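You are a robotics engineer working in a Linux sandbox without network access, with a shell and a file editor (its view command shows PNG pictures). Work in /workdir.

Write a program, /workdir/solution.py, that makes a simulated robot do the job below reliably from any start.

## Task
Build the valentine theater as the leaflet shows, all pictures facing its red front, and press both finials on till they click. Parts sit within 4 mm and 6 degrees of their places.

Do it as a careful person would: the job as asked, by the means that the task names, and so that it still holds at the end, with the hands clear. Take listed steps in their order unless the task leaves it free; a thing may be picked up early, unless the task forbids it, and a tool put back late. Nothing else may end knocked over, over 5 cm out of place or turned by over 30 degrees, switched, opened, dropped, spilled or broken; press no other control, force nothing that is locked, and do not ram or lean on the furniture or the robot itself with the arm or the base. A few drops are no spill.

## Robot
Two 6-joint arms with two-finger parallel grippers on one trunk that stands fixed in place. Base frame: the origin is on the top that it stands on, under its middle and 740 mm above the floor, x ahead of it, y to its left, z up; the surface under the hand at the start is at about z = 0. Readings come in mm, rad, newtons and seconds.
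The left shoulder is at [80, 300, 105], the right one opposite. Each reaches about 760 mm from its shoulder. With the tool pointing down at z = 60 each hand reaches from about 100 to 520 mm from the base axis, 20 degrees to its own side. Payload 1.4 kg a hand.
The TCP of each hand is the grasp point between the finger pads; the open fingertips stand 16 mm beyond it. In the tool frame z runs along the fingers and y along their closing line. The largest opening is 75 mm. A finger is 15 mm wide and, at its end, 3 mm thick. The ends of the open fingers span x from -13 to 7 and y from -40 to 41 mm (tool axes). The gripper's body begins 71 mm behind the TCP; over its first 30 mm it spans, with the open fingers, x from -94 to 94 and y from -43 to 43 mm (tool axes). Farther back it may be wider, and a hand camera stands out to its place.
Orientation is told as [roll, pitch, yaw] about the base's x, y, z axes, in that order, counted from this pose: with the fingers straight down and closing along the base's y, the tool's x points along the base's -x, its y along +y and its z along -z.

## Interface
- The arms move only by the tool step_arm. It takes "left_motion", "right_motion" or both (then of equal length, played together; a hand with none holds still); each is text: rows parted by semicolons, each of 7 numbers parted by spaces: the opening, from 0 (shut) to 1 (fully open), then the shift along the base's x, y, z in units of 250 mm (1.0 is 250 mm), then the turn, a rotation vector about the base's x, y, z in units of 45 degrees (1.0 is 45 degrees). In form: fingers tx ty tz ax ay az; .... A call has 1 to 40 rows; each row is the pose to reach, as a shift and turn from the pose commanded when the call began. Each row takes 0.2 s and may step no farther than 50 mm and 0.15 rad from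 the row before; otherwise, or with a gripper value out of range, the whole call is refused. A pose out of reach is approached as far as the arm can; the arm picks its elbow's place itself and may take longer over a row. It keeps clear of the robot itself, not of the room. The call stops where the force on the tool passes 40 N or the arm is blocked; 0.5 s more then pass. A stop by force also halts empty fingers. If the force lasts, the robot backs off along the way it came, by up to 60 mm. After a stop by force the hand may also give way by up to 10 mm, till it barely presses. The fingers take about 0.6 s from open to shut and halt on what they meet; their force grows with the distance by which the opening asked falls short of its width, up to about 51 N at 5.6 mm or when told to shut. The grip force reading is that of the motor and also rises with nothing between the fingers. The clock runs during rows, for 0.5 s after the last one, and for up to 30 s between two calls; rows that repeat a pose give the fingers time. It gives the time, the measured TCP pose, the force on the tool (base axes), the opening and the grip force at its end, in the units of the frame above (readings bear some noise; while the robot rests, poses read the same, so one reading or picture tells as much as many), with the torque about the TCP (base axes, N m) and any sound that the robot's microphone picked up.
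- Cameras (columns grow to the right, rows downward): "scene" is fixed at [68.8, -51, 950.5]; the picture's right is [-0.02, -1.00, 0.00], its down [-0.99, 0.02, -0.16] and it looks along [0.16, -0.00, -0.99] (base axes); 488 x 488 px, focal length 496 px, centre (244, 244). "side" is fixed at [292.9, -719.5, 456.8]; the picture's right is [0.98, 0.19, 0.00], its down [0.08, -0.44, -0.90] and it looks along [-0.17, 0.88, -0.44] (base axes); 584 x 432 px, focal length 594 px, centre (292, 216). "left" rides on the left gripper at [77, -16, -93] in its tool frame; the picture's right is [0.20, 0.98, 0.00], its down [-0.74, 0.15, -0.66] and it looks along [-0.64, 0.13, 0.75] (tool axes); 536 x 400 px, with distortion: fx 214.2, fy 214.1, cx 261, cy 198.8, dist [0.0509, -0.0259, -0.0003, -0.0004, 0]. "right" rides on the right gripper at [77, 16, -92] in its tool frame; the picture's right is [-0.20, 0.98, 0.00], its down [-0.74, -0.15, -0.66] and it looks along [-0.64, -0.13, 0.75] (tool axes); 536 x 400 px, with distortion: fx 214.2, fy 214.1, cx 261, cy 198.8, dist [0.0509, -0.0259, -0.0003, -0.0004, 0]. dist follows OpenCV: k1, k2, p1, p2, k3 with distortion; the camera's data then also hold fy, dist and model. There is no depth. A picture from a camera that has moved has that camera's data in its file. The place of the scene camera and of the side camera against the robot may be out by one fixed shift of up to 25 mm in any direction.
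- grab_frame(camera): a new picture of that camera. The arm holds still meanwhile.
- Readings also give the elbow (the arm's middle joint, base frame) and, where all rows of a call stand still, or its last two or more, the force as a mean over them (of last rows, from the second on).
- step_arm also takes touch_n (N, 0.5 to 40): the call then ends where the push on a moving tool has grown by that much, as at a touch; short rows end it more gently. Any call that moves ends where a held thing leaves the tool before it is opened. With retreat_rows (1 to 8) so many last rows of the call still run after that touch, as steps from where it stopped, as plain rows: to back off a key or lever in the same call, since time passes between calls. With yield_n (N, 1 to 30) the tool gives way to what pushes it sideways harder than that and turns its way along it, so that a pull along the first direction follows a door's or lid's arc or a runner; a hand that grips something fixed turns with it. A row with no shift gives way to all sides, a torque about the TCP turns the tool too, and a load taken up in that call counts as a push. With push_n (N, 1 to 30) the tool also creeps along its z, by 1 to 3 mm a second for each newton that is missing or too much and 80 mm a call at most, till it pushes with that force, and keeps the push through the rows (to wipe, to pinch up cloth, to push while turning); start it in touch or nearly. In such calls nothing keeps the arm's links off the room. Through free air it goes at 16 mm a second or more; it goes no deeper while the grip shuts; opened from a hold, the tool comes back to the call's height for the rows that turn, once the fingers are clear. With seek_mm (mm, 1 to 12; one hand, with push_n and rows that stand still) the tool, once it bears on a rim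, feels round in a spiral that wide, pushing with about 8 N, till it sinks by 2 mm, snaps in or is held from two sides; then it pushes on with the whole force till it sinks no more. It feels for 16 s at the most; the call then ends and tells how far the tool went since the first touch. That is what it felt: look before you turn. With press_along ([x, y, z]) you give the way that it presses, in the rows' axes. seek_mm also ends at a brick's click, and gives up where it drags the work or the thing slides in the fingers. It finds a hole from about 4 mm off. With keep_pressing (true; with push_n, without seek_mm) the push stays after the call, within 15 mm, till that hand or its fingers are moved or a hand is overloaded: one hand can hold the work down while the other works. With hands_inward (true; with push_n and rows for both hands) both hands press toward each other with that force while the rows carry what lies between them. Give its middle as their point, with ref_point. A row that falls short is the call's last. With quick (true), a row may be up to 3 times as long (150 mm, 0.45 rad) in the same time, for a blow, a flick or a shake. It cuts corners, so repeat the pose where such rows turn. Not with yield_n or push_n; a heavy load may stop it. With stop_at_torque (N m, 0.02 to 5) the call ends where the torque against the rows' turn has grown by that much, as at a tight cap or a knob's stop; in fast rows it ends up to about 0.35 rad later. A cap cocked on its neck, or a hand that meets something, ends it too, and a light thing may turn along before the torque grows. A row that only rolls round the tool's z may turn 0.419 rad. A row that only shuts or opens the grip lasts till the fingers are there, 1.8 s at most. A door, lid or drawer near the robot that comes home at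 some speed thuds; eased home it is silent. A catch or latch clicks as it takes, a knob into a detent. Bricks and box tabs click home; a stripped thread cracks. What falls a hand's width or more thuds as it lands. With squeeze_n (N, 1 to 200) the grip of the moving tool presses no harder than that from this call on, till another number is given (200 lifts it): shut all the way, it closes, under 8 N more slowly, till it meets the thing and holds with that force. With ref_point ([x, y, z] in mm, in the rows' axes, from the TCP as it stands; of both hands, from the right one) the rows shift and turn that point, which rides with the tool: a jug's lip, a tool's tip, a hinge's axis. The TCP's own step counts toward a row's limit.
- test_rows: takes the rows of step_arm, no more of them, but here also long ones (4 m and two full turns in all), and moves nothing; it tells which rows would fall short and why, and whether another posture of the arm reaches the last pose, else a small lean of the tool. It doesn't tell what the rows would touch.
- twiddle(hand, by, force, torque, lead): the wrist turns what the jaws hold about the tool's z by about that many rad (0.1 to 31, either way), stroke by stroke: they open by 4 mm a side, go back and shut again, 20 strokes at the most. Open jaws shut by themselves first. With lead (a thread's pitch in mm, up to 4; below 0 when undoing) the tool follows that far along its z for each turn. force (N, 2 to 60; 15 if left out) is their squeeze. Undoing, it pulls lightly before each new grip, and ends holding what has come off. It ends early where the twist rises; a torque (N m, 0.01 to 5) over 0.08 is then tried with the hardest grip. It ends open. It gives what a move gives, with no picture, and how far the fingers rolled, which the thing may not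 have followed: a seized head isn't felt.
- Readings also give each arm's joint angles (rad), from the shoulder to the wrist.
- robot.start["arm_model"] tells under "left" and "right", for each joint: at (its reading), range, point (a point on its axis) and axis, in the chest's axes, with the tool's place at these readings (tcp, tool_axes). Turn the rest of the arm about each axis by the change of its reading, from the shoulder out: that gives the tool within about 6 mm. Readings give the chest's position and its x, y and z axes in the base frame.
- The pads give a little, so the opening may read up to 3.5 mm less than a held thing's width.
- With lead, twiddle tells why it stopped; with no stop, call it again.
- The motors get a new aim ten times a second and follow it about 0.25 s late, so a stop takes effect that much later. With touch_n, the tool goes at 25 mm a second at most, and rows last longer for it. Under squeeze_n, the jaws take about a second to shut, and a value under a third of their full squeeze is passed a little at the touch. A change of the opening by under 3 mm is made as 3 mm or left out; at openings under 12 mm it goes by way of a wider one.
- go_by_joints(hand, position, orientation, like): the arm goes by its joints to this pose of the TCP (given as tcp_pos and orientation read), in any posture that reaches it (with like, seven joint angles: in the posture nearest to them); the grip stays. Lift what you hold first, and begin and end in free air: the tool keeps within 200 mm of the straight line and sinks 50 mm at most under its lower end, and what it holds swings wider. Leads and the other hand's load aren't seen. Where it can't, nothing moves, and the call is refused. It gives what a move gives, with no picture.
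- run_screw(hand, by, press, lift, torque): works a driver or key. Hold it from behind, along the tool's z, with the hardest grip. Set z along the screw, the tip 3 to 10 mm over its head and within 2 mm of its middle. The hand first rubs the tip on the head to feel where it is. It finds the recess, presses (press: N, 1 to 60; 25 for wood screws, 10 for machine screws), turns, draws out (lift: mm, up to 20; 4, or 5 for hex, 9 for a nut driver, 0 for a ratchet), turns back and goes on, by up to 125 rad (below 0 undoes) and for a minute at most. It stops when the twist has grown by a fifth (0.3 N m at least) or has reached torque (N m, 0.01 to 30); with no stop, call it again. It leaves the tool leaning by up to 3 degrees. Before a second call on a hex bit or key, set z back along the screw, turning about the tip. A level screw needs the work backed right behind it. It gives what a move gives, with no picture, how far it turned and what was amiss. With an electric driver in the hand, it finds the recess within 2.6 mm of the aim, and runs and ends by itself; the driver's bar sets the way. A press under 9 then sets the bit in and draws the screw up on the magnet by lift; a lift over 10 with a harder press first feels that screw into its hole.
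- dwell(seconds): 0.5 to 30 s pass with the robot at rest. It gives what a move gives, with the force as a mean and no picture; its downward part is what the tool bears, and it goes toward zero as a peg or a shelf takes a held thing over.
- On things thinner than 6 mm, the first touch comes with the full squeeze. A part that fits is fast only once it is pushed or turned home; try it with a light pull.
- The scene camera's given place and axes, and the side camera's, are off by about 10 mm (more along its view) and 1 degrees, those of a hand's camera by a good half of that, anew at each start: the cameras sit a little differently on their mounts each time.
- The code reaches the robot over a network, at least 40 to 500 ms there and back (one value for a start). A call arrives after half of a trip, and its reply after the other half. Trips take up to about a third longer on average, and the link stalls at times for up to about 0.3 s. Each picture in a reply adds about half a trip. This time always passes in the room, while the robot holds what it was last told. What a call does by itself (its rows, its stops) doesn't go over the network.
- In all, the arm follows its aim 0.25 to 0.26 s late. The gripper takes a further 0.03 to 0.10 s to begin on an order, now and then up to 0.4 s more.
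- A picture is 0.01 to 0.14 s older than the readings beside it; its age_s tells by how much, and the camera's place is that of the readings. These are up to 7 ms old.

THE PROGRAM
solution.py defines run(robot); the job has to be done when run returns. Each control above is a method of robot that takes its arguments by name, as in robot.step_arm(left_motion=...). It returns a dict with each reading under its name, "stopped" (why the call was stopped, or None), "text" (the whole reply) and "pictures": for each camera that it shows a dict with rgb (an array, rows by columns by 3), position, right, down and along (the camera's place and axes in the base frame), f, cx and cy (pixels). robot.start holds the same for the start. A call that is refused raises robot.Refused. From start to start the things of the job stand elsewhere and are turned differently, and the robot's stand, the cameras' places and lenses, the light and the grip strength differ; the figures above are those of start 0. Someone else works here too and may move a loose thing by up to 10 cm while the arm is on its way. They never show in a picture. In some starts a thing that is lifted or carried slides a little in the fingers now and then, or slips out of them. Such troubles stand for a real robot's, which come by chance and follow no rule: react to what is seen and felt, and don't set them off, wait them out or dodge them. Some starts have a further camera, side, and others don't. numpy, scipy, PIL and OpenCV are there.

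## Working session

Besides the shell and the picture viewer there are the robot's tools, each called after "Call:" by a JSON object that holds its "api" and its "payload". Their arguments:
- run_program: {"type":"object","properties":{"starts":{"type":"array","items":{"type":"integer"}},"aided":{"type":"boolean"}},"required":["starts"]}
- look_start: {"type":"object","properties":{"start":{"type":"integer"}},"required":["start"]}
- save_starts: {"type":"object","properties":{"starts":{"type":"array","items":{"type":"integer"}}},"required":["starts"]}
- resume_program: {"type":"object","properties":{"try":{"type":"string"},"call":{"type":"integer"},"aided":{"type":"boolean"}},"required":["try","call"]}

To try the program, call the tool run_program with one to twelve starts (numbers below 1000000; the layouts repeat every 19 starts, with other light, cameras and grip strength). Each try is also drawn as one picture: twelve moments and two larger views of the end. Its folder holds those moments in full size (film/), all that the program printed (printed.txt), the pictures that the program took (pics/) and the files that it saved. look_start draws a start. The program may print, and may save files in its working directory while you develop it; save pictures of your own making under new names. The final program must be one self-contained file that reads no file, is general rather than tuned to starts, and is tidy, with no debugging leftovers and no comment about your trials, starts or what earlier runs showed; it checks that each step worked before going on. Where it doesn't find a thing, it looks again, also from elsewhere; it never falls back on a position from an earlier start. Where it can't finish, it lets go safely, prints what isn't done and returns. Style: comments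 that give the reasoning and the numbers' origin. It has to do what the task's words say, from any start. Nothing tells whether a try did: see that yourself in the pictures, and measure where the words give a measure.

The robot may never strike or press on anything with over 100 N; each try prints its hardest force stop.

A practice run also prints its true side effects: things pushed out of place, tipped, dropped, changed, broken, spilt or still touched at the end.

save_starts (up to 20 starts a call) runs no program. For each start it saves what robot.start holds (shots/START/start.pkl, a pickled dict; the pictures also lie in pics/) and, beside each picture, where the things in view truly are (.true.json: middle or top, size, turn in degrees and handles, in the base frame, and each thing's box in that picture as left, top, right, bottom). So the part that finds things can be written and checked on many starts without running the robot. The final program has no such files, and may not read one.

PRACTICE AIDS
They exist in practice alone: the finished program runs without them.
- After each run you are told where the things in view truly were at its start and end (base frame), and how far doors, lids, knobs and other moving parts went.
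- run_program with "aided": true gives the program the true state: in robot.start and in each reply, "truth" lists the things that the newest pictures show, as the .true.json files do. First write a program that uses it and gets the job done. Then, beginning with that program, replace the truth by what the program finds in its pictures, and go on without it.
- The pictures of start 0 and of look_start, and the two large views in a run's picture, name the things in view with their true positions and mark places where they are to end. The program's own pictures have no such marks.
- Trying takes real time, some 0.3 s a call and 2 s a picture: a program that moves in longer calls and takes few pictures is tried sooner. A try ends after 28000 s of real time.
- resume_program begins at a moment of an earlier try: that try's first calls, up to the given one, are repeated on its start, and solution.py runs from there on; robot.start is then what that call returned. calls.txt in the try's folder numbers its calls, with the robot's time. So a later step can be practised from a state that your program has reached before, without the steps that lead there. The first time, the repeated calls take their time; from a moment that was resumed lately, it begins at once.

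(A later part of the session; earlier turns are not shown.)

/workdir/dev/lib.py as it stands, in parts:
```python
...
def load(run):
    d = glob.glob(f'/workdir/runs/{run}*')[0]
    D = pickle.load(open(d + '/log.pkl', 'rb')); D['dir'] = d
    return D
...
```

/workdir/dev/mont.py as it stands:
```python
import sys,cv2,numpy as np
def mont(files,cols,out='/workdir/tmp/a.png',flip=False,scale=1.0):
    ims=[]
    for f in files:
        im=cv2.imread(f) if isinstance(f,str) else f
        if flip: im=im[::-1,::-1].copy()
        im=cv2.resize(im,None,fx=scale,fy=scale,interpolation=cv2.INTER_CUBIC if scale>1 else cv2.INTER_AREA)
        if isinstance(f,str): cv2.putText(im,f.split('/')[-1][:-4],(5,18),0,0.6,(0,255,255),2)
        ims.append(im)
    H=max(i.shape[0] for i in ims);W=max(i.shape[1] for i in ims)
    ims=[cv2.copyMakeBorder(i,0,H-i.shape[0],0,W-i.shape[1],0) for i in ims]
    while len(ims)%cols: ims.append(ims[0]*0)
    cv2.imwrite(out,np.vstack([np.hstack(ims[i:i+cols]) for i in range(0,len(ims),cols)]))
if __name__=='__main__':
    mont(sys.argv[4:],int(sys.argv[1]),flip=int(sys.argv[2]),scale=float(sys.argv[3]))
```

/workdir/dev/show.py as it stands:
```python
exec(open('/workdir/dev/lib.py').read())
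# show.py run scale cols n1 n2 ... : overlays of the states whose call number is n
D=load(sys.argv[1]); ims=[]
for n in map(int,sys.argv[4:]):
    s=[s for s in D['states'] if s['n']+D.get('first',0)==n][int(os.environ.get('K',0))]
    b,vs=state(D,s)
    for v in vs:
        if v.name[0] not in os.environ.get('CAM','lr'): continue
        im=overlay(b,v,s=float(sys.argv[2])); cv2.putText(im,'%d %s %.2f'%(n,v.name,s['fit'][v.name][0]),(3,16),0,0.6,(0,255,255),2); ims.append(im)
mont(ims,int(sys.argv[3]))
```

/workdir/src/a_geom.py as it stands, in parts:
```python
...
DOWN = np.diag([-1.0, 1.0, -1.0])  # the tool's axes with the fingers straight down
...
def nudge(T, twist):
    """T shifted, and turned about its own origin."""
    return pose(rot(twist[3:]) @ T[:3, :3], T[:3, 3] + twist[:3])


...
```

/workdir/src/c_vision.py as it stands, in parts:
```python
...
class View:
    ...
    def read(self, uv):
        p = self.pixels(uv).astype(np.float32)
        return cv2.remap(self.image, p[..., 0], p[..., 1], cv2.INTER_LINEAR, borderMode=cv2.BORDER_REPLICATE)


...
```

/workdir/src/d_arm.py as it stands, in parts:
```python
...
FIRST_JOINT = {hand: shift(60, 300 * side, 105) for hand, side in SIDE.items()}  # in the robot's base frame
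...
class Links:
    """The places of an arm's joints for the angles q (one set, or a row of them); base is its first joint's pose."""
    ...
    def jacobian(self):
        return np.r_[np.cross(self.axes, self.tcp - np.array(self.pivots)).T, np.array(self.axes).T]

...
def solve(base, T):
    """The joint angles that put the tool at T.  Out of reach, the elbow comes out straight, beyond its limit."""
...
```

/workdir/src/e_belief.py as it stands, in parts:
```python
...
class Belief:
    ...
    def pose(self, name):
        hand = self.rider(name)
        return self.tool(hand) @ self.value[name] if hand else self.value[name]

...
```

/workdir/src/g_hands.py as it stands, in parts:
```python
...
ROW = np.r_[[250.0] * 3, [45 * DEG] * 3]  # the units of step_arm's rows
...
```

```bash
cd /workdir; cat runs/010_start3/printed.txt | grep -v approach | cut -c1-200
```

```text
[296] mark green
[296] PLAN green right hd90 t40 at(0, 0, 98) None
[304] width 2.2 56.7 [0.0, -0.7, 1.9] [ 0.75  0.73 -0.19 -0.02  0.16  0.22]
[306] lifted [ 0.36 92.  ] [-0.06 -0.07  0.4   0.21 -0.13  0.13] 2.2
[306] bring 1.75 0
[308] watch True
[308] mark green over
[311] hover (0, 0, 0) [  0.44 188.  ] moved [-1.38  0.08  1.61 -0.22 -0.21  0.11] off [  0.12   1.64 114.37   0.09   0.27  -0.01]
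[314]    at [  0.12  -0.31 109.54  -0.1    0.01  -0.1 ]
[320] feel [(108.1, 2.2), (107.0, 1.5), (105.4, 0.6), (105.1, 1.6), (102.9, 1.6), (102.9, 0.7)] max 2.2 [ -0.06  -0.42 102.87  -0.23   0.01   0.02]
[336] feel [(9.9, 0.7), (5.8, 1.4), (3.4, -0.2), (2.5, 1.2), (1.1, 1.9), (-0.4, 3.2)] max 3.2 [ 0.72  0.   -0.36 -0.13 -0.19 -0.03]
[341] left green [ 0.59 62.  ] [ 0.03 -0.82  1.43  0.45  0.29  0.55]
[341] cpu 7
[346] mark pink
[346] PLAN pink right hd90 t40 at(0, 0, 98) None
[355] width 3.0 57.9 [-0.7, -2.8, 3.5] [ 0.12  0.14 -0.2  -0.14  0.1   0.18]
[357] lifted [ 0.42 62.  ] [-0.5   0.29 -0.12 -0.36 -0.17 -0.14] 2.2
[357] bring 1.66 0
[360] watch True
[360] mark pink over
[363] hover (0, 0, 0) [  0.48 173.  ] moved [-1.47 -0.21  0.84  0.12 -0.52  0.07] off [  0.21   1.42 115.72   0.49   0.24  -0.31]
[366]    at [ -0.22  -0.09 110.47  -0.09   0.1    0.16]
[372] feel [(108.4, 1.1), (106.8, 0.8), (105.1, 1.7), (104.0, 1.3), (102.3, 1.0), (101.2, 0.5)] max 1.7 [ -0.14  -0.44 101.21  -0.32   0.22   0.21]
[388] feel [(7.5, 0.9), (4.0, -0.3), (2.0, -0.1), (1.2, 0.5), (-0.3, 1.6), (-0.7, 3.9)] max 3.9 [ 0.27  0.82 -0.68  0.07  0.06  0.27]
[393] left pink [ 0.42 67.  ] [ 0.17  0.08  0.13 -0.05  0.09 -0.01]
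[393] cpu 12
[398] mark curtain
[398] PLAN curtain right hd90 t40 at(0, 0, 98) None
[405] width 1.9 57.3 [0.4, 0.4, 0.0] [-0.14 -0.28  0.47  0.29 -0.03 -0.05]
[407] lifted [  0.58 101.  ] [ 0.28  0.14 -0.78 -0.24  0.29 -0.03] 1.9
[407] bring 1.85 0
[409] watch True
[409] mark curtain over
[412] hover (0, 0, 0) [  0.65 207.  ] moved [-0.04  0.06 -0.15  0.02 -0.12  0.07] off [  0.37  -0.5  115.34  -0.06  -0.15  -0.01]
[415]    at [  0.3    0.14 109.69  -0.    -0.07  -0.07]
[421] feel [(107.7, 1.4), (106.9, 0.7), (105.9, 2.1), (104.3, 0.7), (103.6, 0.1), (102.0, 0.9)] max 2.1 [  0.11  -0.36 102.04  -0.01   0.02   0.01]
[438] feel [(4.4, -0.3), (3.2, -0.5), (1.7, 0.0), (0.8, -0.2), (-0.6, 2.8), (-0.8, 4.1)] max 4.1 [-0.93 -0.57 -0.83  0.15  0.34 -0.  ]
[443] left curtain [ 0.71 58.  ] [-0.02  0.2  -0.01 -0.12 -0.01  0.07]
[443] cpu 17
[448] mark roof
[448] PLAN roof right hd90 t40 at(0, 0, 20) None
[459] width 17.0 57.2 [0.3, 0.2, 0.8] [-0.53 -0.68 -0.19  0.22 -0.02 -0.05]
[461] lifted [  0.38 198.  ] [ 1.   -0.19 -0.11  0.18 -0.3  -0.14] 17.0
[461] bring 1.96 0
[463] watch True
[463] mark roof over
[466] hover (0, 0, 0) [  0.49 321.  ] moved [ 0.25  0.   -0.3   0.05  0.19  0.22] off [ 0.46 -0.86 26.05 -0.51  0.4  -0.29]
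[469]    at [ 0.18  0.04 20.13  0.18 -0.06 -0.03]
[475] feel [(18.0, -0.2), (16.9, -0.5), (15.1, -1.1), (14.8, 0.4), (12.9, -0.5), (12.9, -1.6)] max 0.4 [-0.1  -0.04 12.91  0.24 -0.15 -0.01]
[480] feel [(8.6, 1.8), (4.0, 1.5), (3.4, 1.4), (1.9, 3.1), (1.8, 5.4)] max 5.4 [-0.11  0.29  1.79  0.53 -0.1  -0.15]
[483] lowered [  0.54 289.  ] [-0.46  0.38  2.66  0.44 -0.09 -0.  ]
[487] feel [(2.1, 1.1), (1.8, 4.5), (1.6, 6.1), (0.6, 8.5)] max 8.5 [-0.79  1.49  0.56  0.85 -0.08 -0.21]
[492] left roof [  0.67 254.  ] [-0.2   0.3   0.62  0.02  0.06 -0.14]
[492] cpu 23
[497] mark finial_a
[497] PLAN finial_a right hd60 t35 at(0, 0, 24.4) None
[505] width 19.2 56.8 [-0.4, -0.1, 0.0] [-0.19  0.   -0.01 -0.29 -0.13 -0.45]
[507] lifted [ 0.31 31.  ] [ 0.21 -0.11  0.1   0.06  0.07 -0.03] 19.2
[507] bring 2 0
[509] watch True
[509] mark finial_a over
[512] hover (0, 0, 0) [ 0.53 51.  ] moved [ 0.07 -0.11 -0.09  0.15 -0.05 -0.1 ] off [ 1.02 -0.85 21.23 -0.19  0.06  0.  ]
[515]    at [ 0.16  0.2  15.07 -0.02  0.05  0.12]
[521] feel [(13.3, -0.9), (12.6, 0.4), (11.6, -0.1), (10.5, -0.2), (8.7, 0.1), (7.4, -0.4)] max 0.4 [-0.22  0.35  7.42 -0.08  0.08  0.02]
[522] press [-0.28  0.16  5.11 -0.09  0.08  0.02] [0.3 1.2 1.1] []
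[523] press [-0.19  0.25  3.81 -0.09  0.08  0.03] [0.2 0.6 1.2] []
[524] press [0.11 0.56 2.91 0.01 0.02 0.04] [1.4 0.6 1.6] []
[525] press [ 0.09  1.08  2.62  0.35 -0.18  0.15] [1.1 1.2 2. ] []
[526] press [ 0.23  1.75  2.21  0.44 -0.13  0.1 ] [0.1 0.5 3.9] []
[527] press [ 0.38  2.22  2.03  0.73 -0.3   0.17] [-0.6  0.7  5.4] []
[528] press [ 0.1   3.27  2.04  1.1  -0.46  0.22] [-0.1  0.9  6.4] []
[529] press [ 0.46  3.83  1.14  1.24 -0.44  0.22] [-0.6 -0.3  8.7] []
[530] press [ 0.46  3.97  0.95  1.39 -0.53  0.22] [-0.6 -1.7  7.6] []
[531] press [ 0.39  4.45  0.66  1.65 -0.63  0.24] [-0.3 -1.1  7.7] []
[532] press [ 0.86  4.99  0.36  1.75 -0.69  0.26] [-0.5 -1.9  9. ] []
[533] press [ 0.87  5.33  0.08  2.   -0.83  0.25] [-0.7 -1.7  9.3] []
  [534] heard snap
[534] press [ 1.51  5.86 -0.9   2.19 -1.05  0.31] [-1.6 -1.3 10.5] []
[535] press [ 1.95  6.17 -1.2   2.29 -1.11  0.21] [-2.1 -2.1 11.9] []
[536] press [ 2.27  6.69 -1.38  2.49 -1.22  0.21] [-2.9 -3.4 12.8] []
[537] press [ 2.5   7.28 -1.77  2.71 -1.4   0.35] [-4.  -3.7 14.7] []
[538] press [ 2.58  7.9  -1.95  2.93 -1.48  0.31] [-3.3 -4.1 15.9] []
[539] press [ 3.25  8.75 -2.34  3.17 -1.62  0.34] [-3.4 -4.7 16.8] []
[540] press [ 3.47 10.17 -2.43  3.42 -1.76  0.41] [-4.7 -4.3 17.2] []
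[541] press [ 4.03 13.38 -2.6   4.17 -2.14  0.57] [-4.4 -4.2 18. ] []
[542] press [ 4.25 14.99 -2.78  4.54 -2.19  0.82] [-5.7 -5.5 17.2] []
[543] press [ 4.6  17.66 -2.74  5.2  -2.61  1.06] [-4.9 -3.6 18.1] []
[544] press [ 4.96 19.21 -3.13  5.47 -2.61  1.11] [-4.8 -4.4 17.3] []
[545] press [ 4.8  19.99 -3.42  5.75 -2.57  1.23] [-3.6 -3.7 18.2] []
[546] press [ 4.96 20.65 -3.7   5.99 -2.61  1.2 ] [-4.7 -3.6 20. ] []
[547] press [ 5.32 21.67 -4.58  6.25 -2.72  1.24] [-5.3 -5.7 19.6] []
[548] press [ 5.73 23.54 -4.84  6.71 -2.95  1.13] [-4.4 -4.5 20.4] []
[549] press [ 5.81 24.57 -5.53  6.95 -2.98  1.27] [-5.7 -5.1 19.2] []
[550] press [ 6.31 26.57 -6.4   7.37 -3.17  1.37] [-6.3 -4.4 21.7] []
[551] press [ 6.45 27.07 -7.21  7.41 -3.08  1.48] [-6.5 -5.3 20.4] []
[556] left finial_a [ 0.35 78.  ] [ 1.61  2.26  0.65 -0.2   0.14 -0.  ]
[556] cpu 28
[561] mark finial_b
[561] PLAN finial_b left hd-105 t35 at(0, 0, 24.4) None
[570] width 19.6 60.8 [-0.4, 0.6, 1.8] [-0.22 -0.37  0.43  0.09 -0.12  0.44]
[572] lifted [ 0.67 31.  ] [-0.34 -0.18 -0.27  0.35  0.18 -0.26] 19.2
[572] bring 2 1
[575] watch True
[575] mark finial_b over
[578] hover (0, 0, 0) [ 0.68 50.  ] moved [-0.03 -0.03  0.27  0.21  1.38 -0.16] off [-1.25 -0.12 20.26  1.61  0.31 -0.07]
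[581]    at [ 0.48  0.04 15.15 -0.12 -0.04 -0.17]
[587] feel [(14.2, 0.1), (12.9, -0.6), (11.9, 0.1), (10.1, -0.5), (8.4, -0.5), (7.4, -0.7)] max 0.1 [-0.24  0.19  7.43 -0.12 -0.05 -0.18]
[588] press [-0.17  0.42  6.35 -0.24 -0.14 -0.15] [ 2.  -0.4  0.7] []
[589] press [-0.59  0.35  4.14 -0.24 -0.05 -0.19] [ 0.6 -0.5  0.6] []
[590] press [-0.65  0.27  3.14 -0.24 -0.05 -0.17] [1.3 0.  0.4] []
[591] press [-0.15  0.    2.35 -0.35 -0.14 -0.12] [ 0.3 -0.6  1.3] []
[592] press [ 0.19 -1.18  2.27 -0.7  -0.26 -0.25] [ 0.3 -0.2  1.8] []
[593] press [ 0.62 -1.55  1.8  -0.93 -0.44 -0.18] [0.6 0.5 4.9] []
[594] press [ 0.08 -2.74  1.41 -1.21 -0.34 -0.2 ] [0.1 0.7 5.8] []
[595] press [ 0.37 -3.03  1.23 -1.45 -0.52 -0.19] [0.4 0.5 5.9] []
[596] press [ 0.65 -3.58  0.55 -1.62 -0.51 -0.23] [-0.9  0.3  8.1] []
[597] press [ 0.24 -4.68  0.48 -2.02 -0.59 -0.28] [-0.4  2.1  7.8] []
[598] press [ 0.36 -6.03 -0.19 -2.36 -0.58 -0.33] [-1.9  3.2  8.6] []
[599] press [ 0.46 -6.41 -0.12 -2.18 -0.32 -0.31] [-1.3  2.5  8.7] []
[600] press [ 0.5  -7.71 -0.35 -2.82 -0.57 -0.32] [-1.4  2.3 11.8] []
[601] press [ 0.81 -8.9  -0.42 -3.16 -0.55 -0.42] [-0.3  2.5 12.1] []
[602] press [  0.73 -10.19  -0.97  -3.62  -0.58  -0.51] [-2.1  3.  12.4] []
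[603] press [  0.87 -11.3   -1.17  -3.79  -0.66  -0.47] [-0.8  4.1 13.9] []
  [604] heard snap
[604] press [  0.85 -12.2   -2.15  -4.02  -0.65  -0.58] [-1.1  3.6 12.6] []
[605] press [  0.61 -13.07  -2.5   -4.42  -0.63  -0.67] [-1.6  4.1 16.4] []
[606] press [  0.52 -13.92  -2.87  -4.71  -0.58  -0.73] [-3.4  5.3 18.1] []
[607] press [  0.78 -15.44  -2.83  -5.11  -0.68  -0.83] [-2.2  4.1 16.6] []
[608] press [  1.02 -17.61  -3.07  -5.69  -0.83  -0.92] [-0.7  4.1 17.1] []
[609] press [  1.17 -18.82  -3.43  -6.03  -0.81  -0.92] [-2.3  3.2 18.6] []
[610] press [  1.15 -19.46  -3.91  -6.2   -0.76  -0.97] [-1.7  5.1 18.9] []
[611] press [  1.51 -20.29  -5.38  -6.42  -0.72  -0.79] [-4.   4.5 19. ] []
[612] press [  1.74 -21.12  -5.87  -6.59  -0.73  -0.64] [-2.4  4.4 18.5] []
[613] press [  1.94 -21.67  -7.46  -6.71  -0.64  -0.62] [-2.4  3.9 19.6] []
[614] press [  2.08 -22.38  -7.73  -6.93  -0.56  -0.49] [-4.8  4.9 20.9] []
[615] press [  2.24 -23.18  -7.99  -7.22  -0.64  -0.32] [-3.8  3.6 22.1] []
[616] press [  2.01 -23.8   -9.07  -7.39  -0.48  -0.25] [-3.   4.7 22.3] []
[617] press [  2.13 -24.57  -9.72  -7.73  -0.49  -0.02] [-5.8  4.4 22.9] []
[622] left finial_b [ 0.19 55.  ] [ 0.24 -0.07  0.1   0.    0.04  0.01]
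[622] cpu 33
[627] mark cat
[627] PLAN cat right hd0 t45 at(0, 0, 68) None
[634] width 20.0 14.2 [0.3, -0.6, -0.1] [-0.39  0.03 -0.29  0.18 -0.02 -0.08]
[636] lifted [  0.55 133.  ] [ 0.35 -0.18 -1.1   0.31  0.08 -0.2 ] 20.0
[636] bring 1.87 0
[638] watch True
[638] mark cat over
[641] hover (0, 0, 0) [  0.58 164.  ] moved [-0.03 -0.04  0.6  -0.02  0.13 -0.05] off [-0.21 -0.49 21.75 -0.24  0.06  0.04]
[644]    at [ 0.44  0.04 16.07  0.06 -0.06 -0.3 ]
[647] feel [(14.2, 2.6), (14.1, 2.2), (14.2, 5.5)] max 5.5 [ 5.09 -0.06 14.21  0.25 -1.44 -0.14]
[648] hover (0, 0, 0) 0 moved [0. 0. 0. 0. 0. 0.] off [ 5.15 -0.24 18.3   0.13 -1.44 -0.2 ]
[651]    at [-0.67 -0.39 16.04 -0.08  0.22 -0.2 ]
[656] feel [(15.0, 1.2), (14.0, 2.3), (13.8, 2.9), (13.8, 4.1), (13.6, 4.7)] max 4.7 [ 4.91  0.38 13.57 -0.01 -1.32 -0.14]
[657] hover (0.8, 0, 0) 0 moved [0. 0. 0. 0. 0. 0.] off [ 4.99  1.42 19.34 -0.13 -1.44 -0.15]
[660]    at [-0.49 -0.53 15.05 -0.06 -0.06  0.13]
[666] feel [(14.0, -1.0), (13.6, 0.8), (13.5, -0.3), (12.8, 1.9), (12.4, 2.3), (11.9, 3.5)] max 3.5 [ 5.25 -0.41 11.89  0.29 -1.27 -0.24]
[669] hover (-0.8, 0, 0) [  0.57 191.  ] moved [ 10.86  -2.01 -14.75   2.08  15.7   -0.53] off [-11.74  -1.62  19.75  -1.48  14.49  -1.46]
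[672]    at [ 0.03 -0.08 15.95  0.06  0.1  -0.16]
[678] feel [(14.2, 1.0), (14.0, 1.0), (13.9, 1.7), (13.5, 3.0), (14.0, 4.4), (13.8, 3.2)] max 4.4 [ 6.54  1.11 13.77  0.67 -2.47 -0.14]
[679] hover (0, 0.8, 0) 0 moved [0. 0. 0. 0. 0. 0.] off [ 6.59  1.44 19.79  0.59 -2.75 -0.31]
[682]    at [ 0.05 -0.28 16.07  0.11 -0.02  0.23]
[688] feel [(15.0, -0.1), (13.8, 0.9), (13.5, 1.3), (13.4, 2.0), (13.2, 2.4), (13.0, 3.1)] max 3.1 [ 4.85  0.   13.02  0.13 -1.35 -0.57]
[689] hover (0, -0.8, 0) 0 moved [0. 0. 0. 0. 0. 0.] off [ 5.22  0.32 19.11  0.1  -1.34 -0.56]
[692]    at [-0.5  -0.43 16.06 -0.13  0.27 -0.12]
[698] feel [(14.9, 0.5), (14.1, 0.3), (13.1, 1.1), (12.6, 3.0), (12.4, 3.8), (11.9, 3.6)] max 3.8 [ 4.51  1.27 11.93  0.38 -1.25 -0.18]
[701] hover (0, 0, 0.7) [  0.61 206.  ] moved [  6.36  -2.84 -17.52   2.52  15.56  -1.72] off [-13.2   -1.61  20.05  -2.7   14.18  -1.16]
[704]    at [-0.08  0.59 16.09  0.04 -0.17 -0.04]
[710] feel [(14.3, -0.9), (13.7, 1.6), (13.7, 1.3), (13.8, 1.5), (13.6, 2.1), (13.3, 2.2)] max 2.2 [ 4.1   1.15 13.32  0.51 -1.59 -0.44]
[711] hover (0, 0, -0.7) 0 moved [0. 0. 0. 0. 0. 0.] off [ 4.05  0.95 19.32  0.63 -1.7   0.2 ]
[714]    at [-0.74  0.03 15.76 -0.02  0.16  0.15]
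[720] feel [(14.1, 0.3), (13.6, 0.6), (13.3, 2.2), (13.3, 2.3), (13.4, 3.5), (13.1, 4.2)] max 4.2 [ 4.56  1.7  13.12  0.92 -1.63 -0.37]
[721] hover (1.2, 1.2, 0) 0 moved [0. 0. 0. 0. 0. 0.] off [ 4.66  1.54 18.43  0.86 -1.79 -0.79]
[724]    at [-0.28 -0.73 15.2  -0.1   0.11  0.04]
[730] feel [(14.2, -0.8), (13.7, 0.6), (13.3, 1.2), (13.2, 2.4), (13.2, 1.3), (12.7, 2.9)] max 2.9 [ 4.26  0.34 12.75  0.65 -1.52 -0.36]
[733] hover (-1.2, -1.2, 0) [  0.6 213. ] moved [  1.56  -1.93 -12.91   2.53  10.7   -1.18] off [-7.05  3.65 18.7  -1.78  9.03 -2.01]
[736]    at [-0.4   0.01 15.78 -0.09  0.14  0.07]
[738] feel [(15.3, 4.1), (15.4, 6.0)] max 6.0 [-0.06 -0.38 15.43 -0.32 -0.13  0.01]
[739] hover (1.2, -1.2, 0) 0 moved [0. 0. 0. 0. 0. 0.] off [-1.32 -1.75 20.71 -0.16 -0.17 -0.05]
[742]    at [ 0.39  0.5  16.03  0.09 -0.26  0.07]
[743] feel [(15.7, 6.6)] max 6.6 [ 0.54  0.66 15.74 -0.03 -0.29  0.19]
[744] hover (-1.2, 1.2, 0) 0 moved [0. 0. 0. 0. 0. 0.] off [ 2.2  -0.67 20.41  0.08 -0.25  0.02]
[747]    at [-0.17  0.49 16.44  0.07  0.02 -0.16]
[748] feel [(15.3, 6.3)] max 6.3 [ 0.2   0.09 15.27 -0.18 -0.13 -0.21]
[751] hover (2, 0, 0) [  0.61 200.  ] moved [ 0.04 -0.07 -0.15  0.1   0.06 -0.05] off [-1.79 -0.07 20.7  -0.36 -0.08 -0.24]
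[754]    at [-0.5   0.9  15.19 -0.12  0.39 -0.1 ]
[756] feel [(14.8, 3.5), (14.7, 7.8)] max 7.8 [ 0.49  0.16 14.75  0.05  0.24 -0.25]
[757] hover (-2, 0, 0) 0 moved [0. 0. 0. 0. 0. 0.] off [ 3.25 -0.77 20.03  0.09  0.29 -0.35]
[760]    at [-0.33 -0.22 16.53  0.09 -0.13  0.29]
[761] feel [(15.6, 5.0)] max 5.0 [ 0.23  0.1  15.65 -0.05 -0.22  0.3 ]
[762] hover (0, 2, 0) 0 moved [0. 0. 0. 0. 0. 0.] off [-1.85 -0.47 20.81 -0.1  -0.15  0.39]
[765]    at [ 0.4   0.42 15.82  0.07 -0.18  0.02]
[768] feel [(15.7, 1.5), (15.9, 3.1), (15.9, 5.9)] max 5.9 [ 0.87 -0.01 15.87 -0.05 -0.43 -0.19]
[771] hover (0, -2, 0) [  0.61 199.  ] moved [ 0.02 -0.1  -0.15 -0.02  0.1  -0.07] off [ 0.08  0.13 20.84 -0.21 -0.3  -0.22]
[774]    at [ 0.91 -0.28 16.53  0.08 -0.42  0.21]
[775] feel [(16.3, 7.4)] max 7.4 [ 1.09 -0.2  16.34  0.   -0.51  0.14]
Traceback (most recent call last):
  File "solution.py", line 1614, in main
    J.fit(part); say('cpu', round(time.process_time()))
    ~~~~~^^^^^^
  File "solution.py", line 1537, in fit
    self.enter(part, hand, place, k)
    ~~~~~~~~~~^^^^^^^^^^^^^^^^^^^^^^
  File "solution.py", line 1485, in enter
    raise Trouble(f"the {part} doesn't go into its place")
<run_path>.Trouble: the cat doesn't go into its place

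.                                                                                                                                                                                                       
```

```bash
cd /workdir; python3 dev/show.py 010 1.5 2 622 641; cat > dev/t25.py <<'EOF'
exec(open('/workdir/dev/lib.py').read())
D=load('010')
for h,a,z in (('right',521,551),('left',587,617)):
    def rd(r): return pose(Rotation.from_euler('xyz', r[h + '_orientation']).as_matrix() @ DOWN, r[h + '_tcp_pos'])
    cmd=rd(D['log'][a-296][2]); L=[];Tq=[]
    for n in range(a+1,z+1):
        name,kw,r=D['log'][n-296]
        cmd=nudge(cmd,np.array(kw[h+'_motion'].split(';')[-1].split(),float)[1:]*ROW)
        q=solve(FIRST_JOINT[h],rd(r)); L.append(q-solve(FIRST_JOINT[h],cmd))
        Tq.append(Links(FIRST_JOINT[h],q).jacobian().T@np.r_[np.array(r[h+'_ft_force'])/1000,r[h+'_torque']])
    L,Tq=np.array(L),np.array(Tq)
    print(h,q); print('lag',L[-1]*1000,'tau',Tq[-1]); print('mrad/Nm',np.array([1000*np.polyfit(Tq[:,j],L[:,j],1)[0] for j in range(6)]),'corr',np.array([np.corrcoef(Tq[:,j],L[:,j])[0,1] for j in range(6)]))
print(D['log'][534-296][2]['text'])
EOF
python3 dev/t25.py
```

```text
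right [ 1.02  0.34  1.4   0.65 -0.06 -0.02]
lag [   4.83  -29.93  -10.79 -101.64  -29.03   -0.45] tau [  1.51 -10.01  -6.24  -0.97  -0.71   0.13]
mrad/Nm [ 3.7   3.07  2.11 93.76 36.18 -3.44] corr [ 0.85  0.98  0.86  0.84  0.84 -0.13]
left [-0.8   0.14  1.65  0.72  0.51  0.62]
lag [ -0.37 -26.37 -16.84 -82.34  72.7  -55.13] tau [  0.1  -10.    -7.29  -1.48   0.7   -0.52]
mrad/Nm [-1.05  2.26  3.7  57.53 62.88 77.69] corr [-0.31  0.97  0.91  0.84  0.9   0.89]
time: 868.0
left_tcp_pos: [236.8, 226.1, 263.2]
left_orientation: [0.27, -0.843, -0.417]
left_ft_force: [-1.2, 0.2, -0.3]
left_torque: [-0.01, 0.02, -0.01]
left_gripper_width: 75.1
left_grasp_force: 0.1
left_joint angles: [0.798, -0.675, 0.0, 1.866, 1.227, 2.112, 0.291]
left_elbow: [-41.0, 404.1, 310.9]
right_tcp_pos: [305.0, 106.9, 174.4]
right_orientation: [0.023, -0.661, 1.047]
right_ft_force: [-1.6, -1.3, 10.5]
right_torque: [-0.12, -0.11, 0.02]
right_gripper_width: 19.2
right_grasp_force: 56.9
right_joint angles: [1.018, 0.361, 0.0, 1.293, 0.827, 1.531, -0.024]
right_elbow: [120.1, -204.0, 351.9]
right joints allow a turn about the tool's z of: [2.094, -2.094]
chest position: [-0.0, -0.0, 105.1]
chest axes: [[1.0, 0.0, 0.0001], [0.0, 1.0, 0.0], [-0.0001, 0.0, 1.0]]
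heard: snap
```

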